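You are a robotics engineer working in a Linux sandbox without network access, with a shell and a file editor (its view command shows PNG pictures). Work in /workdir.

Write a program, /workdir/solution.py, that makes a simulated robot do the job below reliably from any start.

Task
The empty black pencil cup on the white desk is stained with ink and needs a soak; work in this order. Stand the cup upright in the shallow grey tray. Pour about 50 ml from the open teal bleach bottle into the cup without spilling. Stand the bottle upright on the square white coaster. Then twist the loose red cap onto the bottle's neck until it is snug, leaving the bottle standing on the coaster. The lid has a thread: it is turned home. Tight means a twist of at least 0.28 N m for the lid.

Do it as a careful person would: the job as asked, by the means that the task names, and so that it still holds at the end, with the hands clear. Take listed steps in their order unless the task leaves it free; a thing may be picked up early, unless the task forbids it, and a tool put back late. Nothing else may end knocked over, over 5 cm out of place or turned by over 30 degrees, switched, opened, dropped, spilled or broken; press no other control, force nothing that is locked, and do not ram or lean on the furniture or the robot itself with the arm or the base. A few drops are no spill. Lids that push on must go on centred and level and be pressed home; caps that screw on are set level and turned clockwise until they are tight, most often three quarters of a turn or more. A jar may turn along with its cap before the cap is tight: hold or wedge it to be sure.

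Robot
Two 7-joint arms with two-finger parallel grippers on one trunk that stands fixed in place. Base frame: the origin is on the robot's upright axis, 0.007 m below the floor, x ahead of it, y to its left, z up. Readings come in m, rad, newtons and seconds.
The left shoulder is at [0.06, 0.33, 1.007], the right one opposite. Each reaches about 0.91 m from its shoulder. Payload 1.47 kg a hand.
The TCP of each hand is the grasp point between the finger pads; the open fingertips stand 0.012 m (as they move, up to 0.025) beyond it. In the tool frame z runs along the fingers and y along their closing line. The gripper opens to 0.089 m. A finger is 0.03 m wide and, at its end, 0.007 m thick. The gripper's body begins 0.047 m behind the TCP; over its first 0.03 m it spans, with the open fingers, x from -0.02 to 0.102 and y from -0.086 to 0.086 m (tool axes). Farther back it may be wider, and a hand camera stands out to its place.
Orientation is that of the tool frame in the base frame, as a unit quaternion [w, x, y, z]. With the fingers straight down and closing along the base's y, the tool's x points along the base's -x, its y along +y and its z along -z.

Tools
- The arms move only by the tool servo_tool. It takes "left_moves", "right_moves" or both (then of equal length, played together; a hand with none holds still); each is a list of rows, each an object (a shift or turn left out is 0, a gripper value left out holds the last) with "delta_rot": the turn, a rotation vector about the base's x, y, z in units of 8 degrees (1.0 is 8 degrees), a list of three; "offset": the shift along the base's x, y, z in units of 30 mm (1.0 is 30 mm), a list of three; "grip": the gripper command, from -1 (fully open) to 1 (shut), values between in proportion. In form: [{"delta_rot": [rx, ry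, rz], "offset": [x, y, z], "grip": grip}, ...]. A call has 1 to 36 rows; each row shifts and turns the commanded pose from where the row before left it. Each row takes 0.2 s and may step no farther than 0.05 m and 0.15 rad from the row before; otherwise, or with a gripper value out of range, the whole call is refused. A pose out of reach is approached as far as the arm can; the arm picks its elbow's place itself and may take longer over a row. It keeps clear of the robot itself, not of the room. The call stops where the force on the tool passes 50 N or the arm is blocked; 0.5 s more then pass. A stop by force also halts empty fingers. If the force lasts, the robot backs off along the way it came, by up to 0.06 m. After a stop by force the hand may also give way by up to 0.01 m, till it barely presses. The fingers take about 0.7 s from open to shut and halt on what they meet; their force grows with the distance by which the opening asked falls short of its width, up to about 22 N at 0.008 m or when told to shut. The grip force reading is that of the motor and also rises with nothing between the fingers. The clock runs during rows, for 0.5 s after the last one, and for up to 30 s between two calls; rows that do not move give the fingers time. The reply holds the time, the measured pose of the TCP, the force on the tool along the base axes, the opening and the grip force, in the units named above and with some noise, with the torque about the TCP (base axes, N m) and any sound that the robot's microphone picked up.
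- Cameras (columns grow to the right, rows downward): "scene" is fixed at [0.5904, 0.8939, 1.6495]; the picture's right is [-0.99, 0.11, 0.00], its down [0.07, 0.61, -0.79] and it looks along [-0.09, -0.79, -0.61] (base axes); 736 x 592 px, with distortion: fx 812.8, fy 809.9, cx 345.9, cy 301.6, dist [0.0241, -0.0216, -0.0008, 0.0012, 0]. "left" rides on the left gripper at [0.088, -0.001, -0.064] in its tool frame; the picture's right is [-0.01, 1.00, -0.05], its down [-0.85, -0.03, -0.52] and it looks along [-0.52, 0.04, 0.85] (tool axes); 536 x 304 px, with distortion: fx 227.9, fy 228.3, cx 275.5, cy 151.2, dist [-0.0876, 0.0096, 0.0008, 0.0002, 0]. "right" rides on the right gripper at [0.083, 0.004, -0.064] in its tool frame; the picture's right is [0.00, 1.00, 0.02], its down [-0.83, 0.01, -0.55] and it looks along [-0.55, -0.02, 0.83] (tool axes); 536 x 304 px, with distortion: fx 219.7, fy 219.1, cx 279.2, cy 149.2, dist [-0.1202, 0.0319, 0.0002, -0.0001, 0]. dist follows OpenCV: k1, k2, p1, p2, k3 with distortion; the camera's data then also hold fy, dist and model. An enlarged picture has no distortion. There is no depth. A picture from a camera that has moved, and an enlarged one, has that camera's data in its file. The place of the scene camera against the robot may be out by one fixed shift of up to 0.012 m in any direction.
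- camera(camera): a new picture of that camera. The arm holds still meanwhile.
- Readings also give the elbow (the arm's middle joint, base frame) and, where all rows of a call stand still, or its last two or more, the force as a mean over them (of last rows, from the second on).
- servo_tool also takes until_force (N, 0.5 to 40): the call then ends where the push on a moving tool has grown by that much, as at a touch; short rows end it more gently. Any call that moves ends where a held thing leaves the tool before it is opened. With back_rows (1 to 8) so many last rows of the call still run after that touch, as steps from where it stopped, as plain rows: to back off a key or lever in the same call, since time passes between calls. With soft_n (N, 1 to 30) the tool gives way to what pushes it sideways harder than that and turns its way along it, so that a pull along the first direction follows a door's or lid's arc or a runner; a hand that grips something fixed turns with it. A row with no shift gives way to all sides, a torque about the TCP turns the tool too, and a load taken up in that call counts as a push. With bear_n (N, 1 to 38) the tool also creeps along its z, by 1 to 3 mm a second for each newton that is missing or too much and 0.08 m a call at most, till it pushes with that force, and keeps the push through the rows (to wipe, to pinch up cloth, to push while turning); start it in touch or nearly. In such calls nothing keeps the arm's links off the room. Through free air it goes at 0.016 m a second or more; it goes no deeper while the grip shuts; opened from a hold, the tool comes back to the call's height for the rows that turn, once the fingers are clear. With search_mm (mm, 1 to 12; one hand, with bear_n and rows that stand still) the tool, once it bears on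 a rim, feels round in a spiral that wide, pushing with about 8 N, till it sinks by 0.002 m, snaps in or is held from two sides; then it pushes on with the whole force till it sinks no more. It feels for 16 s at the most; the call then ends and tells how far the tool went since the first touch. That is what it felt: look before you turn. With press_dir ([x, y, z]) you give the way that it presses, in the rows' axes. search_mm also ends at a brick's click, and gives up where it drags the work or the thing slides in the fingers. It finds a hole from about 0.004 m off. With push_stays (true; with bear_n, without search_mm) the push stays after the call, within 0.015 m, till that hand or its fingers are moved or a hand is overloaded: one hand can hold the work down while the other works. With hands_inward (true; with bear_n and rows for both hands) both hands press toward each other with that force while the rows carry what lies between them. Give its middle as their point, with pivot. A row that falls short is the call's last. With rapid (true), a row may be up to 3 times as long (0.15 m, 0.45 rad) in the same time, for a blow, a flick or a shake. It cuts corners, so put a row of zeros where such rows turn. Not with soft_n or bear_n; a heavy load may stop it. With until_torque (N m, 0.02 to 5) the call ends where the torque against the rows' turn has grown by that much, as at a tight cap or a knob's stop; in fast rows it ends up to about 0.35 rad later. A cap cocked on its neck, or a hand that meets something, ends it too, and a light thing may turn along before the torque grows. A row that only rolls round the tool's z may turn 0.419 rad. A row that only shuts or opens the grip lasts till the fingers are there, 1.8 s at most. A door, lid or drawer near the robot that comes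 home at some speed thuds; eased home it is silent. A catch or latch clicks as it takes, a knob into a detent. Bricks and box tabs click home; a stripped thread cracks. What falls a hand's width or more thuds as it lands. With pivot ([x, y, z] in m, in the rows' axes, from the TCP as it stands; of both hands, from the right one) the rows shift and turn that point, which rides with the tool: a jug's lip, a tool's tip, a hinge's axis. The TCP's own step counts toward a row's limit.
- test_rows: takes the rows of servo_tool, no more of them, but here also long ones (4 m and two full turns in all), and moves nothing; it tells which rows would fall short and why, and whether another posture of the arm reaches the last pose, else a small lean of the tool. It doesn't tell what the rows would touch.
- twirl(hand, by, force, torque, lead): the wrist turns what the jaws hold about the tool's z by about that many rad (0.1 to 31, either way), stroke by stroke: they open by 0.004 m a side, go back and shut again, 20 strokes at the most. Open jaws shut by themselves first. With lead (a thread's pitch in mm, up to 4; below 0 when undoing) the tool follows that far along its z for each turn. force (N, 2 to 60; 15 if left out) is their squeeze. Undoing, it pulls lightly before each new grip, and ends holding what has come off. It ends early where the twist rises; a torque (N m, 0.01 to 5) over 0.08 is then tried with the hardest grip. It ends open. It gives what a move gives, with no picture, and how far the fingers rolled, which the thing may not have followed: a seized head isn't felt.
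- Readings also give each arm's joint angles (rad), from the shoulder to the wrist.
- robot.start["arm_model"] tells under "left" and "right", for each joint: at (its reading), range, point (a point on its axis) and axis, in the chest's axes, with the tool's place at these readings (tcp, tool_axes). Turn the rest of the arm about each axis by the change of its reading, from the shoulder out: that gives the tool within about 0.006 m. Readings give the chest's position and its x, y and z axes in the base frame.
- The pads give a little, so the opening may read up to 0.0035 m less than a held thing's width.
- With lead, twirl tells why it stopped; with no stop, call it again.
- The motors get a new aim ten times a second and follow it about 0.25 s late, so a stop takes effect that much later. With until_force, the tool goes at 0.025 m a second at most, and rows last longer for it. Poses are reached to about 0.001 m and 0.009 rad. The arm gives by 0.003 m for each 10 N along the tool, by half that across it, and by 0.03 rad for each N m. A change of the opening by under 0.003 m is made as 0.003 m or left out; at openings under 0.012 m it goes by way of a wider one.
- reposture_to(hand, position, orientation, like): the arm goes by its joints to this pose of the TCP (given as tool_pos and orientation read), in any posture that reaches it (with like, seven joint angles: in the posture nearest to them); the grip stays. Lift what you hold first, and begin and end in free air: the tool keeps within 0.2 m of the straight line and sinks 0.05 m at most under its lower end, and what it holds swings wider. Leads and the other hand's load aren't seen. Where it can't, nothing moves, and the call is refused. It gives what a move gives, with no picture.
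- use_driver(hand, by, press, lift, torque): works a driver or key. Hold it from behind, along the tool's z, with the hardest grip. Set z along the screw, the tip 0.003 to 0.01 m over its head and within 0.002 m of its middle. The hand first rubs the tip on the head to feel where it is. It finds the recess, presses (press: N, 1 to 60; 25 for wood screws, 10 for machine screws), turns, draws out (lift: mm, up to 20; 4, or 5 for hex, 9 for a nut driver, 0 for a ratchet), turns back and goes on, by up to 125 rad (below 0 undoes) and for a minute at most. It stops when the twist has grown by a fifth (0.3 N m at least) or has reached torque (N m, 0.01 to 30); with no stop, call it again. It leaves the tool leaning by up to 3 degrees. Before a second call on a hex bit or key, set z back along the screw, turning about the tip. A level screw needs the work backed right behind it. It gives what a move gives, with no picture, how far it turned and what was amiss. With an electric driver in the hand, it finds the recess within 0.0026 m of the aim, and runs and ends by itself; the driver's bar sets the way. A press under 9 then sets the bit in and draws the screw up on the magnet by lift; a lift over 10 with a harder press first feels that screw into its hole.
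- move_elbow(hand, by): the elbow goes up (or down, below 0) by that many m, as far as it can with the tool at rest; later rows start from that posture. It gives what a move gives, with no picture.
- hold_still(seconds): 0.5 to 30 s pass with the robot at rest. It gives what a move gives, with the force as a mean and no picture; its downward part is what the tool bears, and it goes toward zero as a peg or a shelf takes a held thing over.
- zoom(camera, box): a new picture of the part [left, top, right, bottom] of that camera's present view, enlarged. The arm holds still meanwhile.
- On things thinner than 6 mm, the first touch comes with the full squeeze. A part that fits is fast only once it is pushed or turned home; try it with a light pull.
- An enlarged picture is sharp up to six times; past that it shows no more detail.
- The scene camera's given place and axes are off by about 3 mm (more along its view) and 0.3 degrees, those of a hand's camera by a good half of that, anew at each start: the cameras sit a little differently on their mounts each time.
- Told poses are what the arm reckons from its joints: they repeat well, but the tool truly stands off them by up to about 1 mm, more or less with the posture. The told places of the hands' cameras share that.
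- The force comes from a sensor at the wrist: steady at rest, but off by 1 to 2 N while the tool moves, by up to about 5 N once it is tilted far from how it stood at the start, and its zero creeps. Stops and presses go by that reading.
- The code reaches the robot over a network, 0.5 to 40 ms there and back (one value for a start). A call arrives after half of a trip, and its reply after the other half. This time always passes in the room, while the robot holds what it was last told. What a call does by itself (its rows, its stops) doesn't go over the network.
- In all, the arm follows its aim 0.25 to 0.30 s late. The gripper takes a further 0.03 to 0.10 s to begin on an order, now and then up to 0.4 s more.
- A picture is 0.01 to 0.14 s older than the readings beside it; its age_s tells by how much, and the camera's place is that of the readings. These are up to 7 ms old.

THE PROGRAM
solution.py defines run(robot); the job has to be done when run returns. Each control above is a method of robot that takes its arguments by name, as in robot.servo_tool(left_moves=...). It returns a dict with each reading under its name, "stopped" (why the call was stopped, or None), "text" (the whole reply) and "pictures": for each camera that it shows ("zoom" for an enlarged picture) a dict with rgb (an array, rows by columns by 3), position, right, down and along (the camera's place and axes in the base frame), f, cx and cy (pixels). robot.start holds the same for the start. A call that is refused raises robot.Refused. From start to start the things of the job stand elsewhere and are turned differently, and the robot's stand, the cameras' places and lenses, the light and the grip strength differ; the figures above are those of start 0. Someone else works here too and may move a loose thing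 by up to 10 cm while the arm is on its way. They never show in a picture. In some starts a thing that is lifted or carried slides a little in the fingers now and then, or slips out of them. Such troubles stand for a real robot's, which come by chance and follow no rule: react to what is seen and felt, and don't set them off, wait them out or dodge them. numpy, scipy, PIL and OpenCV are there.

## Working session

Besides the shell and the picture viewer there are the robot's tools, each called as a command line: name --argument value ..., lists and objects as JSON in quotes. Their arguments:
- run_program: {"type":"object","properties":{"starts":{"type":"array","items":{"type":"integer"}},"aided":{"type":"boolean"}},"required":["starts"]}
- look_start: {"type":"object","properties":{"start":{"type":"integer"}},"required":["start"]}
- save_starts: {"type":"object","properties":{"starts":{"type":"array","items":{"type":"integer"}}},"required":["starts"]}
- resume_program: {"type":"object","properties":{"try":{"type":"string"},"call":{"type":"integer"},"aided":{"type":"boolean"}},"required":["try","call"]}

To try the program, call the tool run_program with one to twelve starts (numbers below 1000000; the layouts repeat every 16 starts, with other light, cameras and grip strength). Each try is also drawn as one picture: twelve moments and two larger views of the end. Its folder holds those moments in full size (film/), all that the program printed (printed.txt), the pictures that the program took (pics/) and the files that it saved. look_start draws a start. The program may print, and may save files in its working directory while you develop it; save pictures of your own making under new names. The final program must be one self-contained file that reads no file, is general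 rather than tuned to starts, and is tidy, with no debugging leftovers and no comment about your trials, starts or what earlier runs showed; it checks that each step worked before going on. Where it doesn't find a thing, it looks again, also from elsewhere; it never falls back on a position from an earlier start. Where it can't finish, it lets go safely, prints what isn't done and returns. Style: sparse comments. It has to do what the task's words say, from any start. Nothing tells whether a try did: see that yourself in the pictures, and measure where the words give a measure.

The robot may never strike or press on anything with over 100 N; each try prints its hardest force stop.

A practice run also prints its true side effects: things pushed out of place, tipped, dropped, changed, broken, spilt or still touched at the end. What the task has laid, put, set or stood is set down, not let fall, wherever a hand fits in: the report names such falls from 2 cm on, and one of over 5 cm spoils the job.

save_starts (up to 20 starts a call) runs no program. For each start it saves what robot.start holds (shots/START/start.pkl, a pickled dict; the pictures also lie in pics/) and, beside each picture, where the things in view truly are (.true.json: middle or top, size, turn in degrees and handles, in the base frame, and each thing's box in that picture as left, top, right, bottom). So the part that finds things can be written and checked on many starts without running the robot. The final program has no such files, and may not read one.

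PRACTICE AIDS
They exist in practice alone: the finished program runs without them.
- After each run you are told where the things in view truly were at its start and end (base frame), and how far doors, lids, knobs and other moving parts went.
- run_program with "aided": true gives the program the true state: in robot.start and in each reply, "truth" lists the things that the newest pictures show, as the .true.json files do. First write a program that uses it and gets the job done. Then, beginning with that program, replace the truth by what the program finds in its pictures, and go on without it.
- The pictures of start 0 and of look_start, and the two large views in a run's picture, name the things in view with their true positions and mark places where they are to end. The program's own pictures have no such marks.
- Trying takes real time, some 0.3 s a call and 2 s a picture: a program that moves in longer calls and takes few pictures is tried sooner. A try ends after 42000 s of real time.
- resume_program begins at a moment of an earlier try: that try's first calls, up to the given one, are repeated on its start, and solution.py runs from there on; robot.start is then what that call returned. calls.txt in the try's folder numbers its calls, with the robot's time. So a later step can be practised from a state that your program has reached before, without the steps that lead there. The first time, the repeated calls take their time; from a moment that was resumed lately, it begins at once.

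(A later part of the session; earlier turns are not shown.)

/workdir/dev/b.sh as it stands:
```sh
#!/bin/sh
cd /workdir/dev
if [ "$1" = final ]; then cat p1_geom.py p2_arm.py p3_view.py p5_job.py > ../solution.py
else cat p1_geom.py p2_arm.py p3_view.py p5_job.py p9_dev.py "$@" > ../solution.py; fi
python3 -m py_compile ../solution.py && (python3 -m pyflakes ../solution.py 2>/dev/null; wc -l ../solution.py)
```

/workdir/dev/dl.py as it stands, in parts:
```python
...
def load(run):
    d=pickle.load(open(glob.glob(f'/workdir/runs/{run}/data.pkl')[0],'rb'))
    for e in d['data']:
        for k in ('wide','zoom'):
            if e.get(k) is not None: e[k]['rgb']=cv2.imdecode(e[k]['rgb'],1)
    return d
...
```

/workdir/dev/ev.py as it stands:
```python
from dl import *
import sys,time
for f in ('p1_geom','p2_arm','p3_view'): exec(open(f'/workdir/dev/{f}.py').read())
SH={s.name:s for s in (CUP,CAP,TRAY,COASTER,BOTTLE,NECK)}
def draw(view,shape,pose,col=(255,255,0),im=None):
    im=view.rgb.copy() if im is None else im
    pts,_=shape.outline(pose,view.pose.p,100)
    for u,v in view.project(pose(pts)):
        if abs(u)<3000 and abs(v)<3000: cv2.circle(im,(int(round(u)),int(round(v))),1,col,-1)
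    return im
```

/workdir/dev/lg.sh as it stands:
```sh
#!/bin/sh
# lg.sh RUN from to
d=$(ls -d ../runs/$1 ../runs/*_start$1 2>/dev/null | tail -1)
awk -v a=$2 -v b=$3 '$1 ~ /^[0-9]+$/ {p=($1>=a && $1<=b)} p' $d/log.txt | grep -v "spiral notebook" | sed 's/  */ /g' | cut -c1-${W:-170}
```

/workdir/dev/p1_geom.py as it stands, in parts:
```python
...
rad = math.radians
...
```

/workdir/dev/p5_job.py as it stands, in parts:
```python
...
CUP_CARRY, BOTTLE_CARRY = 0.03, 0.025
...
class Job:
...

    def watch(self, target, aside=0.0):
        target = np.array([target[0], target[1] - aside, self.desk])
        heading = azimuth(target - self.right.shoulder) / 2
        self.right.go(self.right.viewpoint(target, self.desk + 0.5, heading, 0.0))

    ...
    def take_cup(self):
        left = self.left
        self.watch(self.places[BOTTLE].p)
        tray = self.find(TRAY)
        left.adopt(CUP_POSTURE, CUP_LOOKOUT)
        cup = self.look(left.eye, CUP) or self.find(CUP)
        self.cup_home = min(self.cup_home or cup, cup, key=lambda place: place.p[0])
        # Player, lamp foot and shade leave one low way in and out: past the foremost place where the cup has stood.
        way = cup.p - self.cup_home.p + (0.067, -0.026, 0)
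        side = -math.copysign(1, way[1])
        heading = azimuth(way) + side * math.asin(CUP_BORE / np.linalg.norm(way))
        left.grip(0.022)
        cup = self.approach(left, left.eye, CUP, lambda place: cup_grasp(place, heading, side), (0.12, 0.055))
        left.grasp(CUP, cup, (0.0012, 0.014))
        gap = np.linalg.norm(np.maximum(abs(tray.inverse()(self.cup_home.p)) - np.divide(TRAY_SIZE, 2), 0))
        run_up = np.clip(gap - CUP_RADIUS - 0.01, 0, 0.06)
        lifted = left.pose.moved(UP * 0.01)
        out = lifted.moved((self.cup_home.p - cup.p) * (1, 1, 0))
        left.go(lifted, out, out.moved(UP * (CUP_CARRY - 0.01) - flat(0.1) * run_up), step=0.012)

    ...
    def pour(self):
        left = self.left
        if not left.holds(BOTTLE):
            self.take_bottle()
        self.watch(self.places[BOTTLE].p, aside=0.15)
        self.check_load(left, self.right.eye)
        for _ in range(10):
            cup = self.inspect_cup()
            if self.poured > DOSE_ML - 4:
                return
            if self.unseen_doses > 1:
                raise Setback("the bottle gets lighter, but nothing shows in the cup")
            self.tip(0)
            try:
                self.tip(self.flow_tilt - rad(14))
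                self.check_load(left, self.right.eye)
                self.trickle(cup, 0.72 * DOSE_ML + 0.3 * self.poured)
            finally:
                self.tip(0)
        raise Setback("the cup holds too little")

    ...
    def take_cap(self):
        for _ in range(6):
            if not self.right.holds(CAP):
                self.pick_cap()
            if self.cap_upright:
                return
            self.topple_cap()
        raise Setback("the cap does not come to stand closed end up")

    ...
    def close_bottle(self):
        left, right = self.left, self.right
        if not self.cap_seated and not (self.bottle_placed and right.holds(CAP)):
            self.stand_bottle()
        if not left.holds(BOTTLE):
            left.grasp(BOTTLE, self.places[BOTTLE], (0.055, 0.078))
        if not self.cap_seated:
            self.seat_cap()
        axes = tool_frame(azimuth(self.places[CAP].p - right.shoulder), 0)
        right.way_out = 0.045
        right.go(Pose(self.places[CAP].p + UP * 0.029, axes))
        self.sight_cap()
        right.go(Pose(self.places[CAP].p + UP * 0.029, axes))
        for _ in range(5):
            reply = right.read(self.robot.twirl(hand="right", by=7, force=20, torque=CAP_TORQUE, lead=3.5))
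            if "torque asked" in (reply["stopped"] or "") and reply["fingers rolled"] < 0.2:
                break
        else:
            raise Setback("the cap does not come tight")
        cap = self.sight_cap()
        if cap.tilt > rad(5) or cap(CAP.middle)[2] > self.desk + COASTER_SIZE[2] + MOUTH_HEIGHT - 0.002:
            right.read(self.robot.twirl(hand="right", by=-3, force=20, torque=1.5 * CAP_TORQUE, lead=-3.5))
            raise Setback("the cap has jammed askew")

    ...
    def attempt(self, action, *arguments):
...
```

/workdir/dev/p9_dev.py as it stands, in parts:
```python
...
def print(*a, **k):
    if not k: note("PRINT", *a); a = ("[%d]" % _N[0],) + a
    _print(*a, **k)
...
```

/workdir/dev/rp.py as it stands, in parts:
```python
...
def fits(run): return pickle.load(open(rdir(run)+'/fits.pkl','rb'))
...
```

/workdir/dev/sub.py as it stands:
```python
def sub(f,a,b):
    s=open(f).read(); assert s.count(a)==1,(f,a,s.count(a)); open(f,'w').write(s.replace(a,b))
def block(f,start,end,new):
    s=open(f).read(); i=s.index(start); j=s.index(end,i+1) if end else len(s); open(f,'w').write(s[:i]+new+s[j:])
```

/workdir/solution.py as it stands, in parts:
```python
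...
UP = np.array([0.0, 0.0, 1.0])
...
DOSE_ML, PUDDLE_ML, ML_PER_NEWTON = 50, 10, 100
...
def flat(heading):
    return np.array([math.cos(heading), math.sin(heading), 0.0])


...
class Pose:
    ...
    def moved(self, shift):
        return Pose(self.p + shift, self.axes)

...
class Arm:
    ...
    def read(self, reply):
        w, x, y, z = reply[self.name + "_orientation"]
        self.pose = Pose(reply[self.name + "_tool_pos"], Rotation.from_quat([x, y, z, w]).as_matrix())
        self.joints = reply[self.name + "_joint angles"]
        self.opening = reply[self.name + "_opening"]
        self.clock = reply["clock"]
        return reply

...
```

View /workdir/runs/038_start62/film.png

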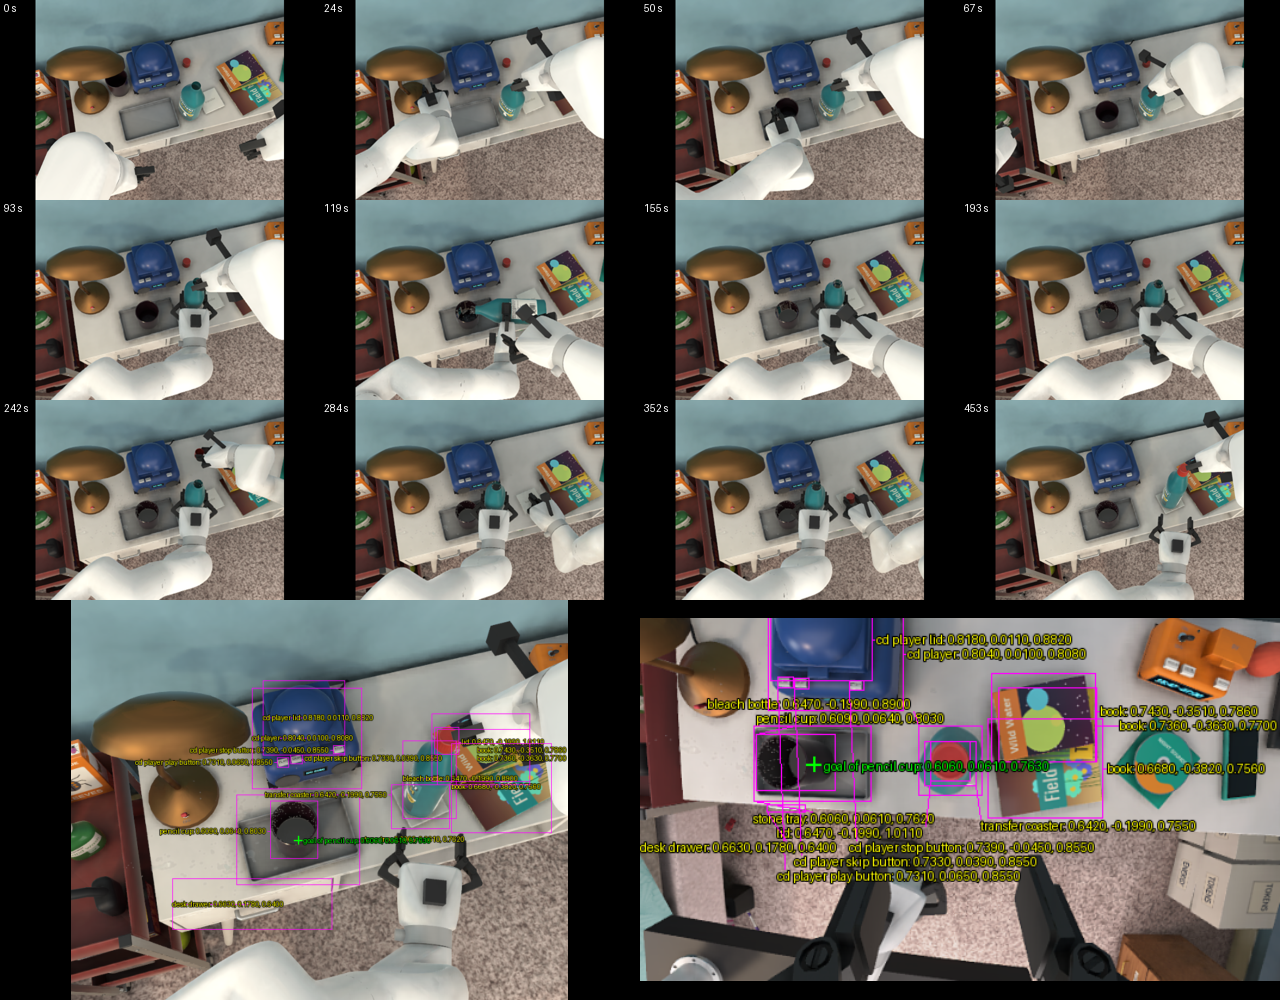

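```bash
cd /workdir/dev; cp p5_job.py p5_job.038; python3 - <<'E'
from sub import *
sub('p5_job.py','''    def watch(self, target, aside=0.0):
''','''    def watch(self, target, aside=0.0):
        """Look down on target; a hand that holds something keeps back from the desk's edge."""
''')
sub('p5_job.py',"self.desk + 0.5, heading, 0.0))","self.desk + 0.5, heading, rad(-16 if self.right.held else 0)))")
sub('p5_job.py',"""        for _ in range(5):
            if job.attempt(step):""","""        for _ in range(6):
            if job.attempt(step):""")
E
./b.sh
```

```text
1190 ../solution.py
```

run_program --starts '[79,72,70,73,69,66,76,65]' --aided true

```text
start 79: the program ran to its end; ended at 290 s after 260 calls; force stops 0; side effects: none; picture: runs/039_start79/film.png
truly, at the start (base frame, m): pencil cup middle [0.801, 0.122, 0.789], turned -113.0 degrees; stone tray middle [0.613, 0.069, 0.752], turned -94.0 degrees; bleach bottle middle [0.537, -0.109, 0.873], turned -110.0 degrees; transfer coaster middle [0.533, -0.224, 0.745], turned -98.0 degrees
truly, at the end (base frame, m): pencil cup middle [0.615, 0.071, 0.793], turned -114.0 degrees; stone tray middle [0.613, 0.069, 0.752], turned -94.0 degrees; bleach bottle middle [0.532, -0.222, 0.88], turned 156.0 degrees; transfer coaster middle [0.534, -0.224, 0.745], turned -98.0 degrees; lid middle [0.532, -0.222, 1.001], turned -53.0 degrees; book middle [0.561, -0.397, 0.746], turned -94.0 degrees; cd player stop button middle [0.712, -0.077, 0.845], slid to -0.0 (shut 0.0, open 0.003); book middle [0.642, -0.396, 0.776], turned -92.0 degrees; book middle [0.631, -0.405, 0.76], turned -102.0 degrees; cd player skip button middle [0.722, 0.007, 0.845], slid to -0.0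 (shut 0.0, open 0.003); cd player play button middle [0.725, 0.032, 0.845], slid to -0.0 (shut 0.0, open 0.003); cd player middle [0.786, -0.035, 0.798], turned -96.0 degrees; cd player lid middle [0.8, -0.036, 0.872], turned to -0.0 degrees (shut 0.0, open 85.0)
truly, parts that move: cd player stop button slides from 0 (shut) to 3 (open) mm: -0 at the start, -0 to -0 on the way, -0 at the end; cd player skip button slides from 0 (shut) to 3 (open) mm: -0 at the start, -0 to -0 on the way, -0 at the end; cd player lid turns from 0 (shut) to 85 (open) degrees: -0 at the start, -0 to -0 on the way, -0 at the end; cd player play button slides from 0 (shut) to 3 (open) mm: -0 at the start, -0 to -0 on the way, -0 at the end; desk lamp power switch turns from 0 (shut) to 50 (open) degrees: -0 at the start, -0 to -0 on the way, -0 at the end; desk drawer slides from 0 (shut) to 300 (open) mm: 0 at the start, 0 to 0 on the way, 0 at the end; soap dispenser pump slides from 0 (shut) to 13 (open) mm: -0 at the start, -0 to -0 on the way, -0 at the end; alarm clock alarm switch turns from 0 (shut) to 50 (open) degrees: 0 at the start, 0 to 0 on the way, 0 at the end
[260] Done: the cup holds about 47 ml.

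start 72: the program ran to its end; ended at 241 s after 196 calls; force stops 0; side effects: none; picture: runs/039_start72/film.png
truly, at the start (base frame, m): pencil cup middle [0.791, 0.169, 0.794], turned -77.0 degrees; stone tray middle [0.61, 0.087, 0.757], turned -85.0 degrees; bleach bottle middle [0.602, -0.095, 0.878], turned -98.0 degrees; transfer coaster middle [0.691, -0.193, 0.75], turned 11.0 degrees
truly, at the end (base frame, m): pencil cup middle [0.61, 0.088, 0.798], turned -76.0 degrees; stone tray middle [0.61, 0.087, 0.757], turned -85.0 degrees; bleach bottle middle [0.689, -0.192, 0.885], turned -15.0 degrees; transfer coaster middle [0.691, -0.193, 0.75], turned 11.0 degrees; lid middle [0.689, -0.192, 1.006], turned -41.0 degrees; cd player stop button middle [0.75, -0.044, 0.85], slid to -0.0 (shut 0.0, open 0.003); cd player skip button middle [0.742, 0.04, 0.85], slid to -0.0 (shut 0.0, open 0.003); cd player play button middle [0.74, 0.066, 0.85], slid to -0.0 (shut 0.0, open 0.003); book middle [0.699, -0.383, 0.751], turned -96.0 degrees; cd player lid middle [0.828, 0.013, 0.877], turned to -0.0 degrees (shut 0.0, open 85.0); cd player middle [0.814, 0.012, 0.803], turned -85.0 degrees; book middle [0.78, -0.384, 0.781], turned -94.0 degrees; book middle [0.769, -0.393, 0.765], turned -104.0 degrees; desk drawer middle [0.671, 0.178, 0.635], slid to 0.0 (shut 0.0, open 0.3)
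truly, parts that move: cd player stop button slides from 0 (shut) to 3 (open) mm: -0 at the start, -0 to -0 on the way, -0 at the end; cd player skip button slides from 0 (shut) to 3 (open) mm: -0 at the start, -0 to -0 on the way, -0 at the end; cd player play button slides from 0 (shut) to 3 (open) mm: -0 at the start, -0 to -0 on the way, -0 at the end; cd player lid turns from 0 (shut) to 85 (open) degrees: -0 at the start, -0 to -0 on the way, -0 at the end; desk lamp power switch turns from 0 (shut) to 50 (open) degrees: -0 at the start, -0 to -0 on the way, -0 at the end; soap dispenser pump slides from 0 (shut) to 13 (open) mm: -0 at the start, -0 to -0 on the way, -0 at the end; desk drawer slides from 0 (shut) to 300 (open) mm: 0 at the start, 0 to 0 on the way, 0 at the end; shampoo pump bottle pump slides from 0 (shut) to 13 (open) mm: -0 at the start, -0 to -0 on the way, -0 at the end
[196] Done: the cup holds about 47 ml.

start 70: the program ran to its end; ended at 286 s after 262 calls; force stops 0; side effects: none; picture: runs/039_start70/film.png
truly, at the start (base frame, m): pencil cup middle [0.827, 0.058, 0.796], turned -104.0 degrees; stone tray middle [0.619, 0.001, 0.758], turned -96.0 degrees; bleach bottle middle [0.648, -0.188, 0.88], turned -2.0 degrees; transfer coaster middle [0.575, -0.289, 0.752], turned -95.0 degrees
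truly, at the end (base frame, m): pencil cup middle [0.618, 0.001, 0.8], turned -103.0 degrees; stone tray middle [0.619, 0.001, 0.758], turned -96.0 degrees; bleach bottle middle [0.577, -0.291, 0.887], turned -26.0 degrees; transfer coaster middle [0.575, -0.289, 0.752], turned -95.0 degrees; lid middle [0.577, -0.291, 1.008], turned -67.0 degrees; cd player stop button middle [0.738, -0.134, 0.852], slid to -0.0 (shut 0.0, open 0.003); book middle [0.598, -0.468, 0.752], turned -87.0 degrees; book middle [0.678, -0.457, 0.782], turned -85.0 degrees; book middle [0.668, -0.467, 0.766], turned -95.0 degrees; cd player skip button middle [0.746, -0.051, 0.852], slid to -0.0 (shut 0.0, open 0.003); cd player play button middle [0.748, -0.025, 0.852], slid to -0.0 (shut 0.0, open 0.003); cd player middle [0.811, -0.091, 0.805], turned -95.0 degrees; cd player lid middle [0.825, -0.092, 0.879], turned to -0.0 degrees (shut 0.0, open 85.0)
truly, parts that move: cd player stop button slides from 0 (shut) to 3 (open) mm: -0 at the start, -0 to -0 on the way, -0 at the end; cd player skip button slides from 0 (shut) to 3 (open) mm: -0 at the start, -0 to -0 on the way, -0 at the end; cd player play button slides from 0 (shut) to 3 (open) mm: -0 at the start, -0 to -0 on the way, -0 at the end; cd player lid turns from 0 (shut) to 85 (open) degrees: -0 at the start, -0 to -0 on the way, -0 at the end; desk lamp power switch turns from 0 (shut) to 50 (open) degrees: -0 at the start, -0 to -0 on the way, -0 at the end; desk drawer slides from 0 (shut) to 300 (open) mm: 0 at the start, 0 to 0 on the way, 0 at the end; soap dispenser pump slides from 0 (shut) to 13 (open) mm: -0 at the start, -0 to -0 on the way, -0 at the end; alarm clock hour button slides from 0 (shut) to 3 (open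) mm: -0 at the start, -0 to -0 on the way, -0 at the end
[262] Done: the cup holds about 47 ml.

start 73: the program ran to its end; ended at 255 s after 218 calls; force stops 0; side effects: none; picture: runs/039_start73/film.png
truly, at the start (base frame, m): pencil cup middle [0.808, 0.151, 0.798], turned -100.0 degrees; stone tray middle [0.607, 0.197, 0.76], turned -68.0 degrees; bleach bottle middle [0.602, -0.099, 0.882], turned 119.0 degrees; transfer coaster middle [0.564, -0.2, 0.754], turned 167.0 degrees
truly, at the end (base frame, m): pencil cup middle [0.611, 0.191, 0.802], turned -104.0 degrees; stone tray middle [0.607, 0.197, 0.76], turned -68.0 degrees; bleach bottle middle [0.564, -0.201, 0.889], turned 159.0 degrees; transfer coaster middle [0.564, -0.2, 0.754], turned 167.0 degrees; lid middle [0.564, -0.201, 1.01], turned -32.0 degrees; cd player stop button middle [0.73, -0.055, 0.854], slid to -0.0 (shut 0.0, open 0.003); book middle [0.659, -0.36, 0.754], turned -136.0 degrees; cd player skip button middle [0.735, 0.029, 0.854], slid to -0.0 (shut 0.0, open 0.003); cd player play button middle [0.737, 0.055, 0.854], slid to -0.0 (shut 0.0, open 0.003); book middle [0.706, -0.412, 0.768], turned -144.0 degrees; book middle [0.72, -0.413, 0.784], turned -134.0 degrees; cd player middle [0.802, -0.009, 0.807], turned -94.0 degrees; cd player lid middle [0.816, -0.01, 0.88], turned to -0.0 degrees (shut 0.0, open 85.0)
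truly, parts that move: cd player stop button slides from 0 (shut) to 3 (open) mm: -0 at the start, -0 to -0 on the way, -0 at the end; cd player skip button slides from 0 (shut) to 3 (open) mm: -0 at the start, -0 to -0 on the way, -0 at the end; cd player play button slides from 0 (shut) to 3 (open) mm: -0 at the start, -0 to -0 on the way, -0 at the end; cd player lid turns from 0 (shut) to 85 (open) degrees: -0 at the start, -0 to -0 on the way, -0 at the end; desk lamp power switch turns from 0 (shut) to 50 (open) degrees: -0 at the start, -0 to -0 on the way, -0 at the end; desk drawer slides from 0 (shut) to 300 (open) mm: 0 at the start, 0 to 0 on the way, 0 at the end; soap dispenser pump slides from 0 (shut) to 13 (open) mm: -0 at the start, -0 to -0 on the way, -0 at the end; alarm clock hour button slides from 0 (shut) to 3 (open) mm: -0 at the start, -0 to -0 on the way, -0 at the end
[218] Done: the cup holds about 52 ml.

start 69: the program ran to its end; ended at 272 s after 251 calls; force stops 0; side effects: none; picture: runs/039_start69/film.png
truly, at the start (base frame, m): pencil cup middle [0.755, 0.152, 0.797], turned -101.0 degrees; stone tray middle [0.596, 0.078, 0.759], turned -86.0 degrees; bleach bottle middle [0.545, -0.094, 0.881], turned 36.0 degrees; transfer coaster middle [0.571, -0.212, 0.753], turned -103.0 degrees
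truly, at the end (base frame, m): pencil cup middle [0.596, 0.078, 0.801], turned -98.0 degrees; stone tray middle [0.596, 0.078, 0.759], turned -86.0 degrees; bleach bottle middle [0.57, -0.213, 0.888], turned -28.0 degrees; transfer coaster middle [0.571, -0.212, 0.753], turned -103.0 degrees; lid middle [0.57, -0.213, 1.009], turned 22.0 degrees; cd player stop button middle [0.712, -0.051, 0.853], slid to -0.0 (shut 0.0, open 0.003); book middle [0.6, -0.386, 0.753], turned -88.0 degrees; cd player skip button middle [0.712, 0.033, 0.853], slid to -0.0 (shut 0.0, open 0.003); book middle [0.68, -0.376, 0.783], turned -86.0 degrees; book middle [0.67, -0.386, 0.767], turned -96.0 degrees; cd player play button middle [0.712, 0.059, 0.853], slid to -0.0 (shut 0.0, open 0.003); cd player lid middle [0.795, 0.0, 0.88], turned to -0.0 degrees (shut 0.0, open 85.0); cd player middle [0.781, 0.0, 0.806], turned -90.0 degrees
truly, parts that move: cd player stop button slides from 0 (shut) to 3 (open) mm: -0 at the start, -0 to -0 on the way, -0 at the end; cd player skip button slides from 0 (shut) to 3 (open) mm: -0 at the start, -0 to -0 on the way, -0 at the end; cd player play button slides from 0 (shut) to 3 (open) mm: -0 at the start, -0 to -0 on the way, -0 at the end; cd player lid turns from 0 (shut) to 85 (open) degrees: -0 at the start, -0 to -0 on the way, -0 at the end; desk lamp power switch turns from 0 (shut) to 50 (open) degrees: -0 at the start, -0 to -0 on the way, -0 at the end; soap dispenser pump slides from 0 (shut) to 13 (open) mm: -0 at the start, -0 to -0 on the way, -0 at the end; desk drawer slides from 0 (shut) to 300 (open) mm: 0 at the start, 0 to 0 on the way, 0 at the end; shampoo pump bottle pump slides from 0 (shut) to 13 (open) mm: -0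 at the start, -0 to -0 on the way, -0 at the end
[251] Done: the cup holds about 47 ml.

start 66: the program ran to its end; ended at 250 s after 216 calls; force stops 0; side effects: none; picture: runs/039_start66/film.png
truly, at the start (base frame, m): pencil cup middle [0.825, 0.224, 0.807], turned -89.0 degrees; stone tray middle [0.634, 0.159, 0.77], turned -90.0 degrees; bleach bottle middle [0.602, -0.031, 0.891], turned -66.0 degrees; transfer coaster middle [0.677, -0.143, 0.763], turned 90.0 degrees
truly, at the end (base frame, m): pencil cup middle [0.634, 0.163, 0.811], turned -86.0 degrees; stone tray middle [0.634, 0.159, 0.77], turned -90.0 degrees; bleach bottle middle [0.672, -0.142, 0.898], turned -12.0 degrees; transfer coaster middle [0.677, -0.143, 0.763], turned 90.0 degrees; lid middle [0.672, -0.142, 1.019], turned 9.0 degrees; cd player stop button middle [0.766, 0.019, 0.863], slid to -0.0 (shut 0.0, open 0.003); book middle [0.675, -0.335, 0.764], turned -84.0 degrees; cd player skip button middle [0.765, 0.103, 0.863], slid to -0.0 (shut 0.0, open 0.003); book middle [0.754, -0.32, 0.794], turned -82.0 degrees; book middle [0.745, -0.33, 0.778], turned -92.0 degrees; cd player play button middle [0.765, 0.129, 0.863], slid to -0.0 (shut 0.0, open 0.003); cd player lid middle [0.848, 0.07, 0.89], turned to -0.0 degrees (shut 0.0, open 85.0); cd player middle [0.835, 0.07, 0.816], turned -89.0 degrees
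truly, parts that move: cd player stop button slides from 0 (shut) to 3 (open) mm: -0 at the start, -0 to -0 on the way, -0 at the end; cd player skip button slides from 0 (shut) to 3 (open) mm: -0 at the start, -0 to -0 on the way, -0 at the end; cd player play button slides from 0 (shut) to 3 (open) mm: -0 at the start, -0 to -0 on the way, -0 at the end; cd player lid turns from 0 (shut) to 85 (open) degrees: -0 at the start, -0 to -0 on the way, -0 at the end; desk lamp power switch turns from 0 (shut) to 50 (open) degrees: -0 at the start, -0 to -0 on the way, -0 at the end; desk drawer slides from 0 (shut) to 300 (open) mm: 0 at the start, 0 to 0 on the way, 0 at the end; soap dispenser pump slides from 0 (shut) to 13 (open) mm: -0 at the start, -0 to -0 on the way, -0 at the end; shampoo pump bottle pump slides from 0 (shut) to 13 (open) mm: -0 at the start, -0 to -0 on the way, -0 at the end
[216] Done: the cup holds about 51 ml.

start 76: the program ran to its end; ended at 282 s after 249 calls; force stops 0; side effects: none; picture: runs/039_start76/film.png
truly, at the start (base frame, m): pencil cup middle [0.792, 0.247, 0.803], turned -87.0 degrees; stone tray middle [0.606, 0.221, 0.766], turned -86.0 degrees; bleach bottle middle [0.648, -0.008, 0.887], turned 112.0 degrees; transfer coaster middle [0.601, -0.135, 0.759], turned -88.0 degrees
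truly, at the end (base frame, m): pencil cup middle [0.604, 0.216, 0.807], turned -82.0 degrees; stone tray middle [0.606, 0.221, 0.766], turned -86.0 degrees; bleach bottle middle [0.597, -0.13, 0.894], turned 170.0 degrees; transfer coaster middle [0.601, -0.135, 0.759], turned -88.0 degrees; lid middle [0.597, -0.13, 1.015], turned -42.0 degrees; cd player stop button middle [0.744, 0.037, 0.859], slid to -0.0 (shut 0.0, open 0.003); book middle [0.634, -0.3, 0.76], turned -87.0 degrees; book middle [0.713, -0.289, 0.79], turned -85.0 degrees; book middle [0.704, -0.299, 0.774], turned -95.0 degrees; cd player skip button middle [0.743, 0.121, 0.859], slid to -0.0 (shut 0.0, open 0.003); cd player play button middle [0.742, 0.147, 0.859], slid to -0.0 (shut 0.0, open 0.003); cd player lid middle [0.825, 0.088, 0.886], turned to -0.0 degrees (shut 0.0, open 85.0); cd player middle [0.812, 0.087, 0.812], turned -89.0 degrees
truly, parts that move: cd player stop button slides from 0 (shut) to 3 (open) mm: -0 at the start, -0 to -0 on the way, -0 at the end; cd player skip button slides from 0 (shut) to 3 (open) mm: -0 at the start, -0 to -0 on the way, -0 at the end; cd player lid turns from 0 (shut) to 85 (open) degrees: -0 at the start, -0 to -0 on the way, -0 at the end; cd player play button slides from 0 (shut) to 3 (open) mm: -0 at the start, -0 to -0 on the way, -0 at the end; desk lamp power switch turns from 0 (shut) to 50 (open) degrees: -0 at the start, -0 to -0 on the way, -0 at the end; desk drawer slides from 0 (shut) to 300 (open) mm: 0 at the start, 0 to 0 on the way, 0 at the end; soap dispenser pump slides from 0 (shut) to 13 (open) mm: -0 at the start, -0 to -0 on the way, -0 at the end; shampoo pump bottle pump slides from 0 (shut) to 13 (open) mm: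 -0 at the start, -0 to -0 on the way, -0 at the end
[249] Done: the cup holds about 47 ml.

start 65: the program ran to its end; ended at 319 s after 268 calls; force stops 0; side effects: none; picture: runs/039_start65/film.png
truly, at the start (base frame, m): pencil cup middle [0.769, 0.247, 0.793], turned -76.0 degrees; stone tray middle [0.589, 0.226, 0.755], turned 101.0 degrees; bleach bottle middle [0.614, 0.011, 0.877], turned 174.0 degrees; transfer coaster middle [0.619, -0.14, 0.749], turned -67.0 degrees
truly, at the end (base frame, m): pencil cup middle [0.588, 0.229, 0.797], turned -69.0 degrees; stone tray middle [0.589, 0.226, 0.755], turned 101.0 degrees; bleach bottle middle [0.618, -0.14, 0.884], turned 171.0 degrees; transfer coaster middle [0.619, -0.14, 0.749], turned -67.0 degrees; lid middle [0.618, -0.14, 1.005], turned 84.0 degrees; cd player stop button middle [0.732, 0.033, 0.849], slid to -0.0 (shut 0.0, open 0.003); book middle [0.648, -0.311, 0.749], turned -83.0 degrees; book middle [0.727, -0.294, 0.779], turned -81.0 degrees; cd player skip button middle [0.724, 0.117, 0.849], slid to -0.0 (shut 0.0, open 0.003); book middle [0.718, -0.305, 0.763], turned -91.0 degrees; cd player play button middle [0.722, 0.142, 0.849], slid to -0.0 (shut 0.0, open 0.003); cd player lid middle [0.81, 0.09, 0.875], turned to -0.0 degrees (shut 0.0, open 85.0); cd player middle [0.796, 0.089, 0.802], turned -85.0 degrees
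truly, parts that move: cd player stop button slides from 0 (shut) to 3 (open) mm: -0 at the start, -0 to -0 on the way, -0 at the end; cd player skip button slides from 0 (shut) to 3 (open) mm: -0 at the start, -0 to -0 on the way, -0 at the end; cd player lid turns from 0 (shut) to 85 (open) degrees: -0 at the start, -0 to -0 on the way, -0 at the end; cd player play button slides from 0 (shut) to 3 (open) mm: -0 at the start, -0 to -0 on the way, -0 at the end; desk lamp power switch turns from 0 (shut) to 50 (open) degrees: -0 at the start, -0 to -0 on the way, -0 at the end; desk drawer slides from 0 (shut) to 300 (open) mm: 0 at the start, 0 to 0 on the way, 0 at the end; soap dispenser pump slides from 0 (shut) to 13 (open) mm: -0 at the start, -0 to -0 on the way, -0 at the end; shampoo pump bottle pump slides from 0 (shut) to 13 (open) mm: -0 at the start, -0 to -0 on the way, -0 at the end
[24] Setback: the left arm did not arrive (stopped in row 6 (left hand): the held thing left the tool; the commanded pose is now the measured one).
[268] Done: the cup holds about 48 ml.
```

```bash
cd /workdir/dev; grep -B4 -m1 "TRUE moved cd player" ../runs/039_start70/log.txt | sed 's/  */ /g' | cut -c1-200; echo; grep -lE "TRUE moved (cd player\[|desk lamp\[|stone)" ../runs/03[5789]*/log.txt; python3 - <<'E'
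import pickle,glob,os,numpy as np,math
for b in ('037','038','039'):
  E=[];C=[];B=[]
  for d in sorted(glob.glob(f'/workdir/runs/{b}_start*')):
    F=pickle.load(open(d+'/fits.pkl','rb')); best={}
    for f in F:
        if f['where'].startswith('stand_bottle') and f['shape'] in('BOTTLE','COASTER') and 'check_coaster' not in f['where']:
            if f['n'] not in best or f['share']>best[f['n']]['share']: best[f['n']]=f
    for f in best.values():
        h=.1315 if f['shape']=='BOTTLE' else .0035
        e=[*((f['got'][0]+f['got'][1][:,2]*h-f['truth']['centre'])*1e3),math.degrees(math.acos(min(1,f['got'][1][2,2])))-f['truth']['tilt'],f['share']]
        (C if f['shape']=='COASTER' else E if 'check_load' in f['where'] else B).append(e)
  for k,a in (('held',E),('coaster',C),('stood',B)):
    a=np.array(a); print(b,k,len(a),'mean',a.mean(0).round(1),'max',abs(a[:,:4]).max(0).round(1),'minshare',np.sort(a[:,4])[:3].round(2))
E
```

```text
037 held 24 mean [-0.3 -0.1  1.2  0.2  0.7] max [3.6 1.2 5.7 0.7] minshare [0.55 0.59 0.6 ]
037 coaster 25 mean [-0.5  0.7  1.3  0.   1. ] max [3.3 3.3 3.4 0. ] minshare [0.65 0.84 0.93]
037 stood 18 mean [-0.6 -1.5  0.9  0.   0.6] max [ 8.1 24.2  2.8  0. ] minshare [0.34 0.34 0.42]
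038 held 24 mean [-0.9  0.1  1.5  0.1  0.7] max [2.7 1.8 6.8 0.8] minshare [0.52 0.58 0.6 ]
038 coaster 28 mean [-0.8  1.4  0.5  0.   1. ] max [2.9 3.4 2.6 0. ] minshare [0.73 0.75 0.78]
038 stood 18 mean [ -0.8 -16.2   0.3   0.    0.5] max [  9.  168.3   2.5   0. ] minshare [0.21 0.26 0.51]
039 held 16 mean [-0.4  0.1  2.   0.1  0.7] max [2.8 2.3 5.  1.5] minshare [0.61 0.62 0.63]
039 coaster 16 mean [-1.5  1.4  0.5  0.   0.9] max [2.5 3.6 2.6 0. ] minshare [0.6  0.79 0.86]
039 stood 8 mean [ 0.4 -0.8  2.2  0.   0.6] max [1.9 3.  3.8 0. ] minshare [0.57 0.58 0.58]
```

```bash
cd /workdir/dev; grep -c "TRUE moved" ../runs/039_start70/log.txt; grep "TRUE moved" ../runs/039_start70/log.txt | awk '{print $3,$4}' | sed 's/\[.*//' | sort | uniq -c; W=150 ./lg.sh 70 14 32 | grep -v "fit#.*share 0.[0-5]"; grep -h "TRUE moved cd" ../runs/0[23]*/log.txt | head -3
```

```text
27
     14 bleach bottle
      9 lid 
      4 pencil cup
14 camera right place_cup>take_cup>find>look
 fit#23 tray share 0.63 [0.6172 0.0025 0.7487] yaw 83 tilt 0.0 d [ 2.2 -6.5 0. ] ERR [-1.8 1.5 0.7] yaw -1 tilt 0.0/0
15 cpu3.9 zoom right place_cup>take_cup>find>look
 fit#27 tray share 0.93 [0.6174 0.0022 0.7478] yaw 84 tilt 0.0 d [ 0.3 -0.3 -0.8] ERR [-1.6 1.2 -0.2] yaw -0 tilt 0.0/0
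16 20.1 reposture_to [0.4994, 0.2601, 1.1502] open 0.0887 F [1.0, -0.2, 0.4] place_cup>take_cup
17 camera left place_cup>take_cup>look
 fit#30 cup share 0.87 [0.8351 0.0528 0.7427] yaw 1 tilt 2.1 d [ 3.4 -1.7 -6. ] ERR [ 6.4 -4.6 -5.8] yaw 0 tilt 2.1/0
18 zoom left place_cup>take_cup>look
 fit#34 cup share 0.78 [0.825 0.0576 0.7508] yaw 2 tilt 0.6 d [-8. 4.1 8.1] ERR [-1.6 -0.5 2.3] yaw -0 tilt 0.6/0
19 21.8 left=1 [0.4997, 0.2601, 1.1501] open 0.022 F [0.99, -0.16, 0.5] place_cup>take_cup
20 24.7 left=11 [0.7052, 0.0726, 0.9032] open 0.022 F [1.1, -0.9, 0.7] place_cup>take_cup>approach
21 zoom left place_cup>take_cup>approach>confirm>look
 fit#37 cup share 0.83 [0.8302 0.0563 0.7489] yaw 3 tilt 2.8 d [ 2.4 -1. -1.9] ERR [ 0.9 -1.6 0.4] yaw -0 tilt 2.8/0
22 25.9 left=2 [0.7671, 0.0844, 0.8757] open 0.022 F [1.4, -0.4, 0.8] place_cup>take_cup>approach
23 zoom left place_cup>take_cup>approach>confirm>look
 fit#40 cup share 0.80 [0.8304 0.0569 0.7515] yaw 3 tilt 1.9 d [1. 0.3 2.6] ERR [ 1.8 -1.2 3. ] yaw -0 tilt 1.9/0
24 26.9 left=1 [0.7717, 0.0845, 0.8754] open 0.022 F [1.3, -0.3, 0.8] place_cup>take_cup>approach
25 30.8 left=17 until_force=5 [0.8163, 0.0931, 0.8546] open 0.022 F [1.3, -0.6, 0.9] place_cup>take_cup>approach
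26 zoom left place_cup>take_cup>approach>confirm>look
 fit#43 cup share 0.93 [0.8305 0.0564 0.7514] yaw 3 tilt 2.6 d [-0.5 -0.1 -0.2] ERR [ 1.3 -1.3 2.8] yaw 0 tilt 2.6/0
27 31.9 left=1 [0.8162, 0.0928, 0.8547] open 0.0065 F [1.23, -0.66, 0.94] place_cup>take_cup
 TRUE moved pencil cup [0.828, 0.055, 0.796] -103.0 0
28 34.1 left=8 [0.754, 0.0906, 0.8855] open 0.0065 F [2.4, 2.0, -0.7] place_cup>take_cup
 TRUE moved pencil cup [0.767, 0.055, 0.825] -102.0 2
29 zoom left place_cup>check_load
 fit#46 cup share 0.69 [0.7648 0.0542 0.7787] yaw 3 tilt 1.4 d [-1.3 -1.6 -3.3] ERR [-1.7 -1.9 1.2] yaw 0 tilt 1.4/2
 fit#47 cup share 0.69 [0.7638 0.0539 0.7783] yaw 3 tilt 1.6 d [-1.8 -1.7 -3.7] ERR [-2.2 -2. 0.8] yaw 0 tilt 1.6/2
30 zoom right place_cup>find>look
 fit#49 tray share 0.88 [0.6174 0.0023 0.7479] yaw 84 tilt 0.0 d [-0. 0. -0.7] ERR [-1.6 1.3 -0.1] yaw -0 tilt 0.0/0
31 37.0 left=10 [0.6047, 0.0381, 0.8839] open 0.0065 F [1.3, -0.7, -0.8] place_cup
 TRUE moved pencil cup [0.618, 0.002, 0.824] -102.0 2
32 zoom left place_cup>check_load
 fit#52 cup share 0.88 [0.6224 0.0018 0.7801] yaw 3 tilt 3.8 d [3.3 1.1 2.4] ERR [ 1.6 -1.6 3.5] yaw -0 tilt 3.8/2
      TRUE moved cd player play buttonNone [0.712, 0.127, 0.858] 0 0
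      TRUE moved cd player skip buttonNone [0.713, 0.101, 0.858] 0 0
      TRUE moved cd player stop buttonNone [0.716, 0.017, 0.858] 0 0
```

save_starts --starts '[70]'

```text
shots/70: start.pkl, pics/000_scene.true.json, pics/000_right.true.json, pics/000_left.true.json
```

```bash
cd /workdir/dev; for r in ../runs/03[789]*; do echo -n "${r##*start}: "; grep -E "left=([5-9]|1[0-9]) .*open 0.00[4-8].*take_cup$" $r/log.txt | head -1 | grep -oE "F \[[^]]*\]" | tr '\n' ' '; grep -E "left=1 .*open 0.00[4-8].*take_cup$" $r/log.txt | head -1 | grep -oE "F \[[^]]*\]"; done | awk '{gsub(/[\[\],F]/,""); printf "%s %.1f %.1f; ", $1,$2-$5,$3-$6}'; python3 rp.py 3 0.9 039_start70:14 26 29 30 32 m1 && echo ok
```

```text
40: -0.1 -0.3; 41: 0.3 -0.2; 42: 0.2 -0.2; 43: 0.0 0.0; 44: -0.0 -0.3; 45: 0.4 0.2; 46: -0.1 0.1; 47: 0.2 -0.1; 48: -0.2 -0.1; 49: 0.2 0.1; 50: -0.0 0.2; 51: 0.2 0.0; 52: 0.1 -0.2; 53: 0.2 0.1; 54: 1.5 4.4; 55: -0.4 0.3; 56: 0.0 -0.4; 57: -0.1 -0.2; 58: -0.1 -0.2; 59: 0.1 -0.1; 60: -0.1 0.1; 61: 0.5 -0.2; 62: -0.3 -0.2; 63: 0.6 -0.2; 65: 0.0 -0.5; 66: -0.0 -0.1; 69: -0.2 -0.4; 70: 1.2 2.7; 72: 0.2 -0.5; 73: -0.4 -0.5; 76: -0.0 -0.3; 79: 0.3 0.1; ok
```

View /tmp/m.png

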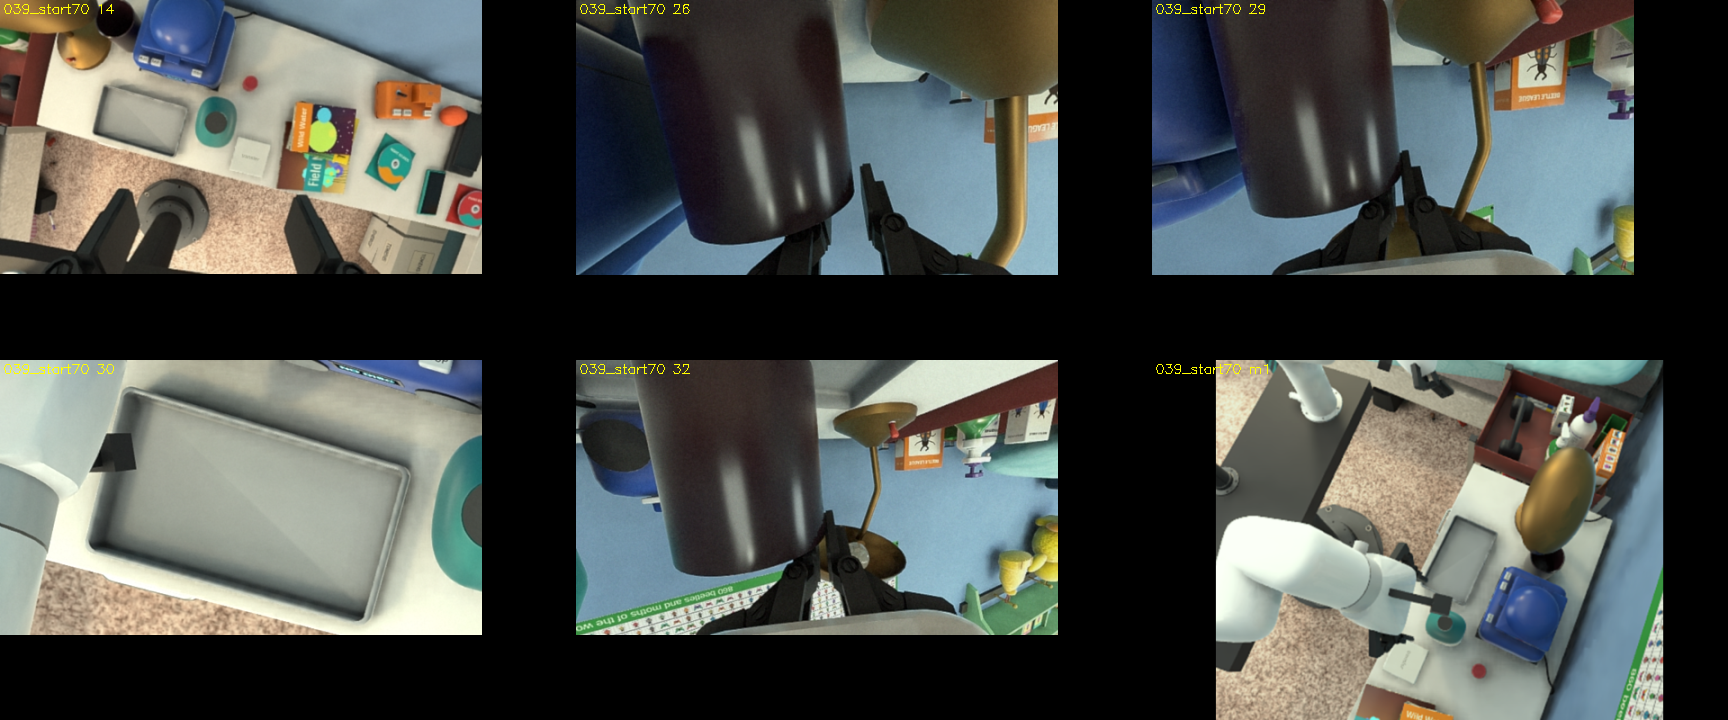

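```bash
cd /workdir/dev; python3 - <<'E'
import json,glob,math,numpy as np
def things(s):
    T={}
    for f in glob.glob(f'/workdir/shots/{s}/pics/*.true.json'):
        j=json.load(open(f)); j=j if isinstance(j,list) else next(v for v in j.values() if isinstance(v,list))
        for t in j:
            if 'centre' in t: T.setdefault(t['name'],t)
    return T
T=things(70); print({k:(T[k]['centre'],T[k].get('yaw'),T[k].get('size')) for k in ('cd player','pencil cup','desk lamp')})
for s in range(100,116):
    T=things(s); p=T['cd player']; c=np.array(T['pencil cup']['centre'][:2]); a=math.radians(p['yaw']+90); R=np.array([[math.cos(a),-math.sin(a)],[math.sin(a),math.cos(a)]])
    l=T.get('desk lamp')
    print(s%16,'player yaw',p['yaw']+90,'cup in player',((c-p['centre'][:2])@R).round(3),'corner-cup',(R@[-.0825,.0975]+p['centre'][:2]-c).round(3),'lamp-cup',l and (np.array(l['centre'][:2])-c).round(3),'tray-cup',(np.array(T['stone tray']['centre'][:2])-c).round(3))
E
W=150 ./lg.sh 54 24 25; W=150 ./lg.sh 54 45 46;  W=150 ./lg.sh 54 64 70 | grep -v fit
```

```text
24 31.4 left=1 [0.8162, 0.0947, 0.8548] open 0.0061 F [-3.2, 0.42, 1.13] place_cup>take_cup
25 33.5 left=8 [0.7544, 0.087, 0.8854] open 0.0 F [-2.9, 0.7, 0.8] STOP stopped in row 8 (left hand): the held thing left the tool; the commanded pose
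 TRUE moved pencil cup [0.781, 0.057, 0.796] -102.0 0
PRINT Setback: the left arm did not arrive (stopped in row 8 (left hand): the held thing left the tool; the commanded pose is now the measured one).
45 54.6 left=1 [0.7696, 0.0927, 0.8554] open 0.0061 F [-2.87, 0.22, 0.95] place_cup>take_cup
 TRUE moved pencil cup [0.782, 0.054, 0.796] -100.0 0
46 56.0 left=6 [0.737, 0.0872, 0.8798] open 0.0 F [-2.7, 0.1, 1.6] STOP stopped in row 5 (left hand): the held thing left the tool; the commanded pose
PRINT Setback: the left arm did not arrive (stopped in row 5 (left hand): the held thing left the tool; the commanded pose is now the measured one).
64 76.9 left=6 [0.7301, 0.089, 0.8831] open 0.0052 F [-1.7, 4.8, -1.3] place_cup>take_cup
 TRUE moved pencil cup [0.746, 0.055, 0.821] -93.0 5
 TRUE moved cd player play buttonNone [0.745, -0.028, 0.852] 0 0
 TRUE moved cd player skip buttonNone [0.743, -0.054, 0.852] 0 0
 TRUE moved cd player lidNone [0.822, -0.094, 0.879] 0 0
 TRUE moved cd player stop buttonNone [0.737, -0.137, 0.852] 0 0
65 zoom left place_cup>check_load
66 zoom right place_cup>find>look
67 79.5 left=9 [0.6053, 0.0375, 0.8871] open 0.0049 F [-3.0, 0.4, -0.8] place_cup
 TRUE moved pencil cup [0.621, -0.002, 0.828] -93.0 4
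 TRUE moved cd player play buttonNone [0.742, -0.029, 0.852] 0 0
68 zoom left place_cup>check_load
69 zoom right place_cup>find>look
70 82.6 left=17 until_force=3.5 [0.6073, 0.0402, 0.8604] open 0.0049 F [-2.3, 0.4, 0.9] STOP stopped in row 12 (left hand): the force on the tool chan
 TRUE moved pencil cup [0.621, 0.001, 0.8] -93.0 1Traceback (most recent call last):
  File "<stdin>", line 9, in <module>
KeyError: 'cd player'
```

```bash
cd /workdir/dev; python3 - <<'E'
import json,glob,math,numpy as np,os
def walk(j):
    if isinstance(j,dict):
        if 'name' in j and 'centre' in j: yield j
        else:
            for v in j.values(): yield from walk(v)
    elif isinstance(j,list):
        for v in j: yield from walk(v)
L={}
for f in glob.glob('/workdir/shots/*/pics/*.true.json'):
    s=int(f.split('/')[3])%16
    for t in walk(json.load(open(f))): L.setdefault(s,{}).setdefault(t['name'],t)
print(sorted({k for T in L.values() for k in T}))
E
grep -h "TRUE moved desk lamp" ../runs/*/log.txt | head -5
```

```text
['bleach bottle', 'headset', 'pencil cup', 'shampoo pump bottle pump', 'soap dispenser pump', 'stone tray', 'transfer coaster']
      TRUE moved desk lamp[0.241, 0.144, 0.319] [0.761, 0.22, 0.917] -85.0 0
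      TRUE moved desk lamp power switchNone [0.703, 0.261, 0.792] 0 0
      TRUE moved desk lamp[0.241, 0.144, 0.319] [0.715, 0.206, 0.931] -92.0 9
      TRUE moved desk lamp power switchNone [0.646, 0.242, 0.81] 0 0
      TRUE moved desk lamp power switchNone [0.668, 0.243, 0.889] 0 0
```

```bash
cd /workdir/dev; python3 - <<'E'
from sub import *
sub('p5_job.py',"out.moved(UP * (CUP_CARRY - 0.01) - flat(0.1) * run_up)","out.moved((-run_up, 0, CUP_CARRY - 0.01))")
sub('p5_job.py',"self.poured > DOSE_ML - 4","self.poured > DOSE_ML - 3")
E
./b.sh final; cd ..; grep -nE "open\(|pickle|truth|import |print\(" solution.py; grep -nE "#|\"\"\"" solution.py | wc -l; grep -n "#" solution.py; awk 'length>125' solution.py | wc -l; python3 - <<'E'
import ast,re
s=open('/workdir/solution.py').read(); t=ast.parse(s)
names=[n.name for n in ast.walk(t) if isinstance(n,(ast.FunctionDef,ast.ClassDef))]+[n.id for b in t.body if isinstance(b,ast.Assign) for x in b.targets for n in ast.walk(x) if isinstance(n,ast.Name)]+[n.attr for n in ast.walk(t) if isinstance(n,ast.Attribute) and isinstance(n.ctx,ast.Store)]
print('unused:',[n for n in set(names) if len(re.findall(r'\b'+n+r'\b',s))<2])
E
```

```text
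1107 ../solution.py
2:import math
3:import time
5:import cv2
6:import numpy as np
7:from scipy.ndimage import binary_opening, binary_propagation, distance_transform_edt, map_coordinates
8:from scipy.spatial.transform import Rotation
1086:            print(f"Setback: {trouble}.")
1104:            print("Not done: " + "; ".join(name for _, name in steps[index:]) + ".")
1107:    print(f"{outcome}: the cup holds about {job.poured:.0f} ml.")
46
275:# Each colour test gives how well the pixels match, and an image that falls by about 1 across the outline.
723:        # Player, lamp foot and shade leave one low way in and out: past the foremost place where the cup has stood.
803:            # A fuller bottle starts to run sooner; begin a few degrees short of that.
861:            # The joints stick over such short steps, so each counts from the last aim, not from the reading.
875:                # A strong stream ruffles the surface, which then reads too low or not at all.
0
unused: ['__call__', '__matmul__']
```

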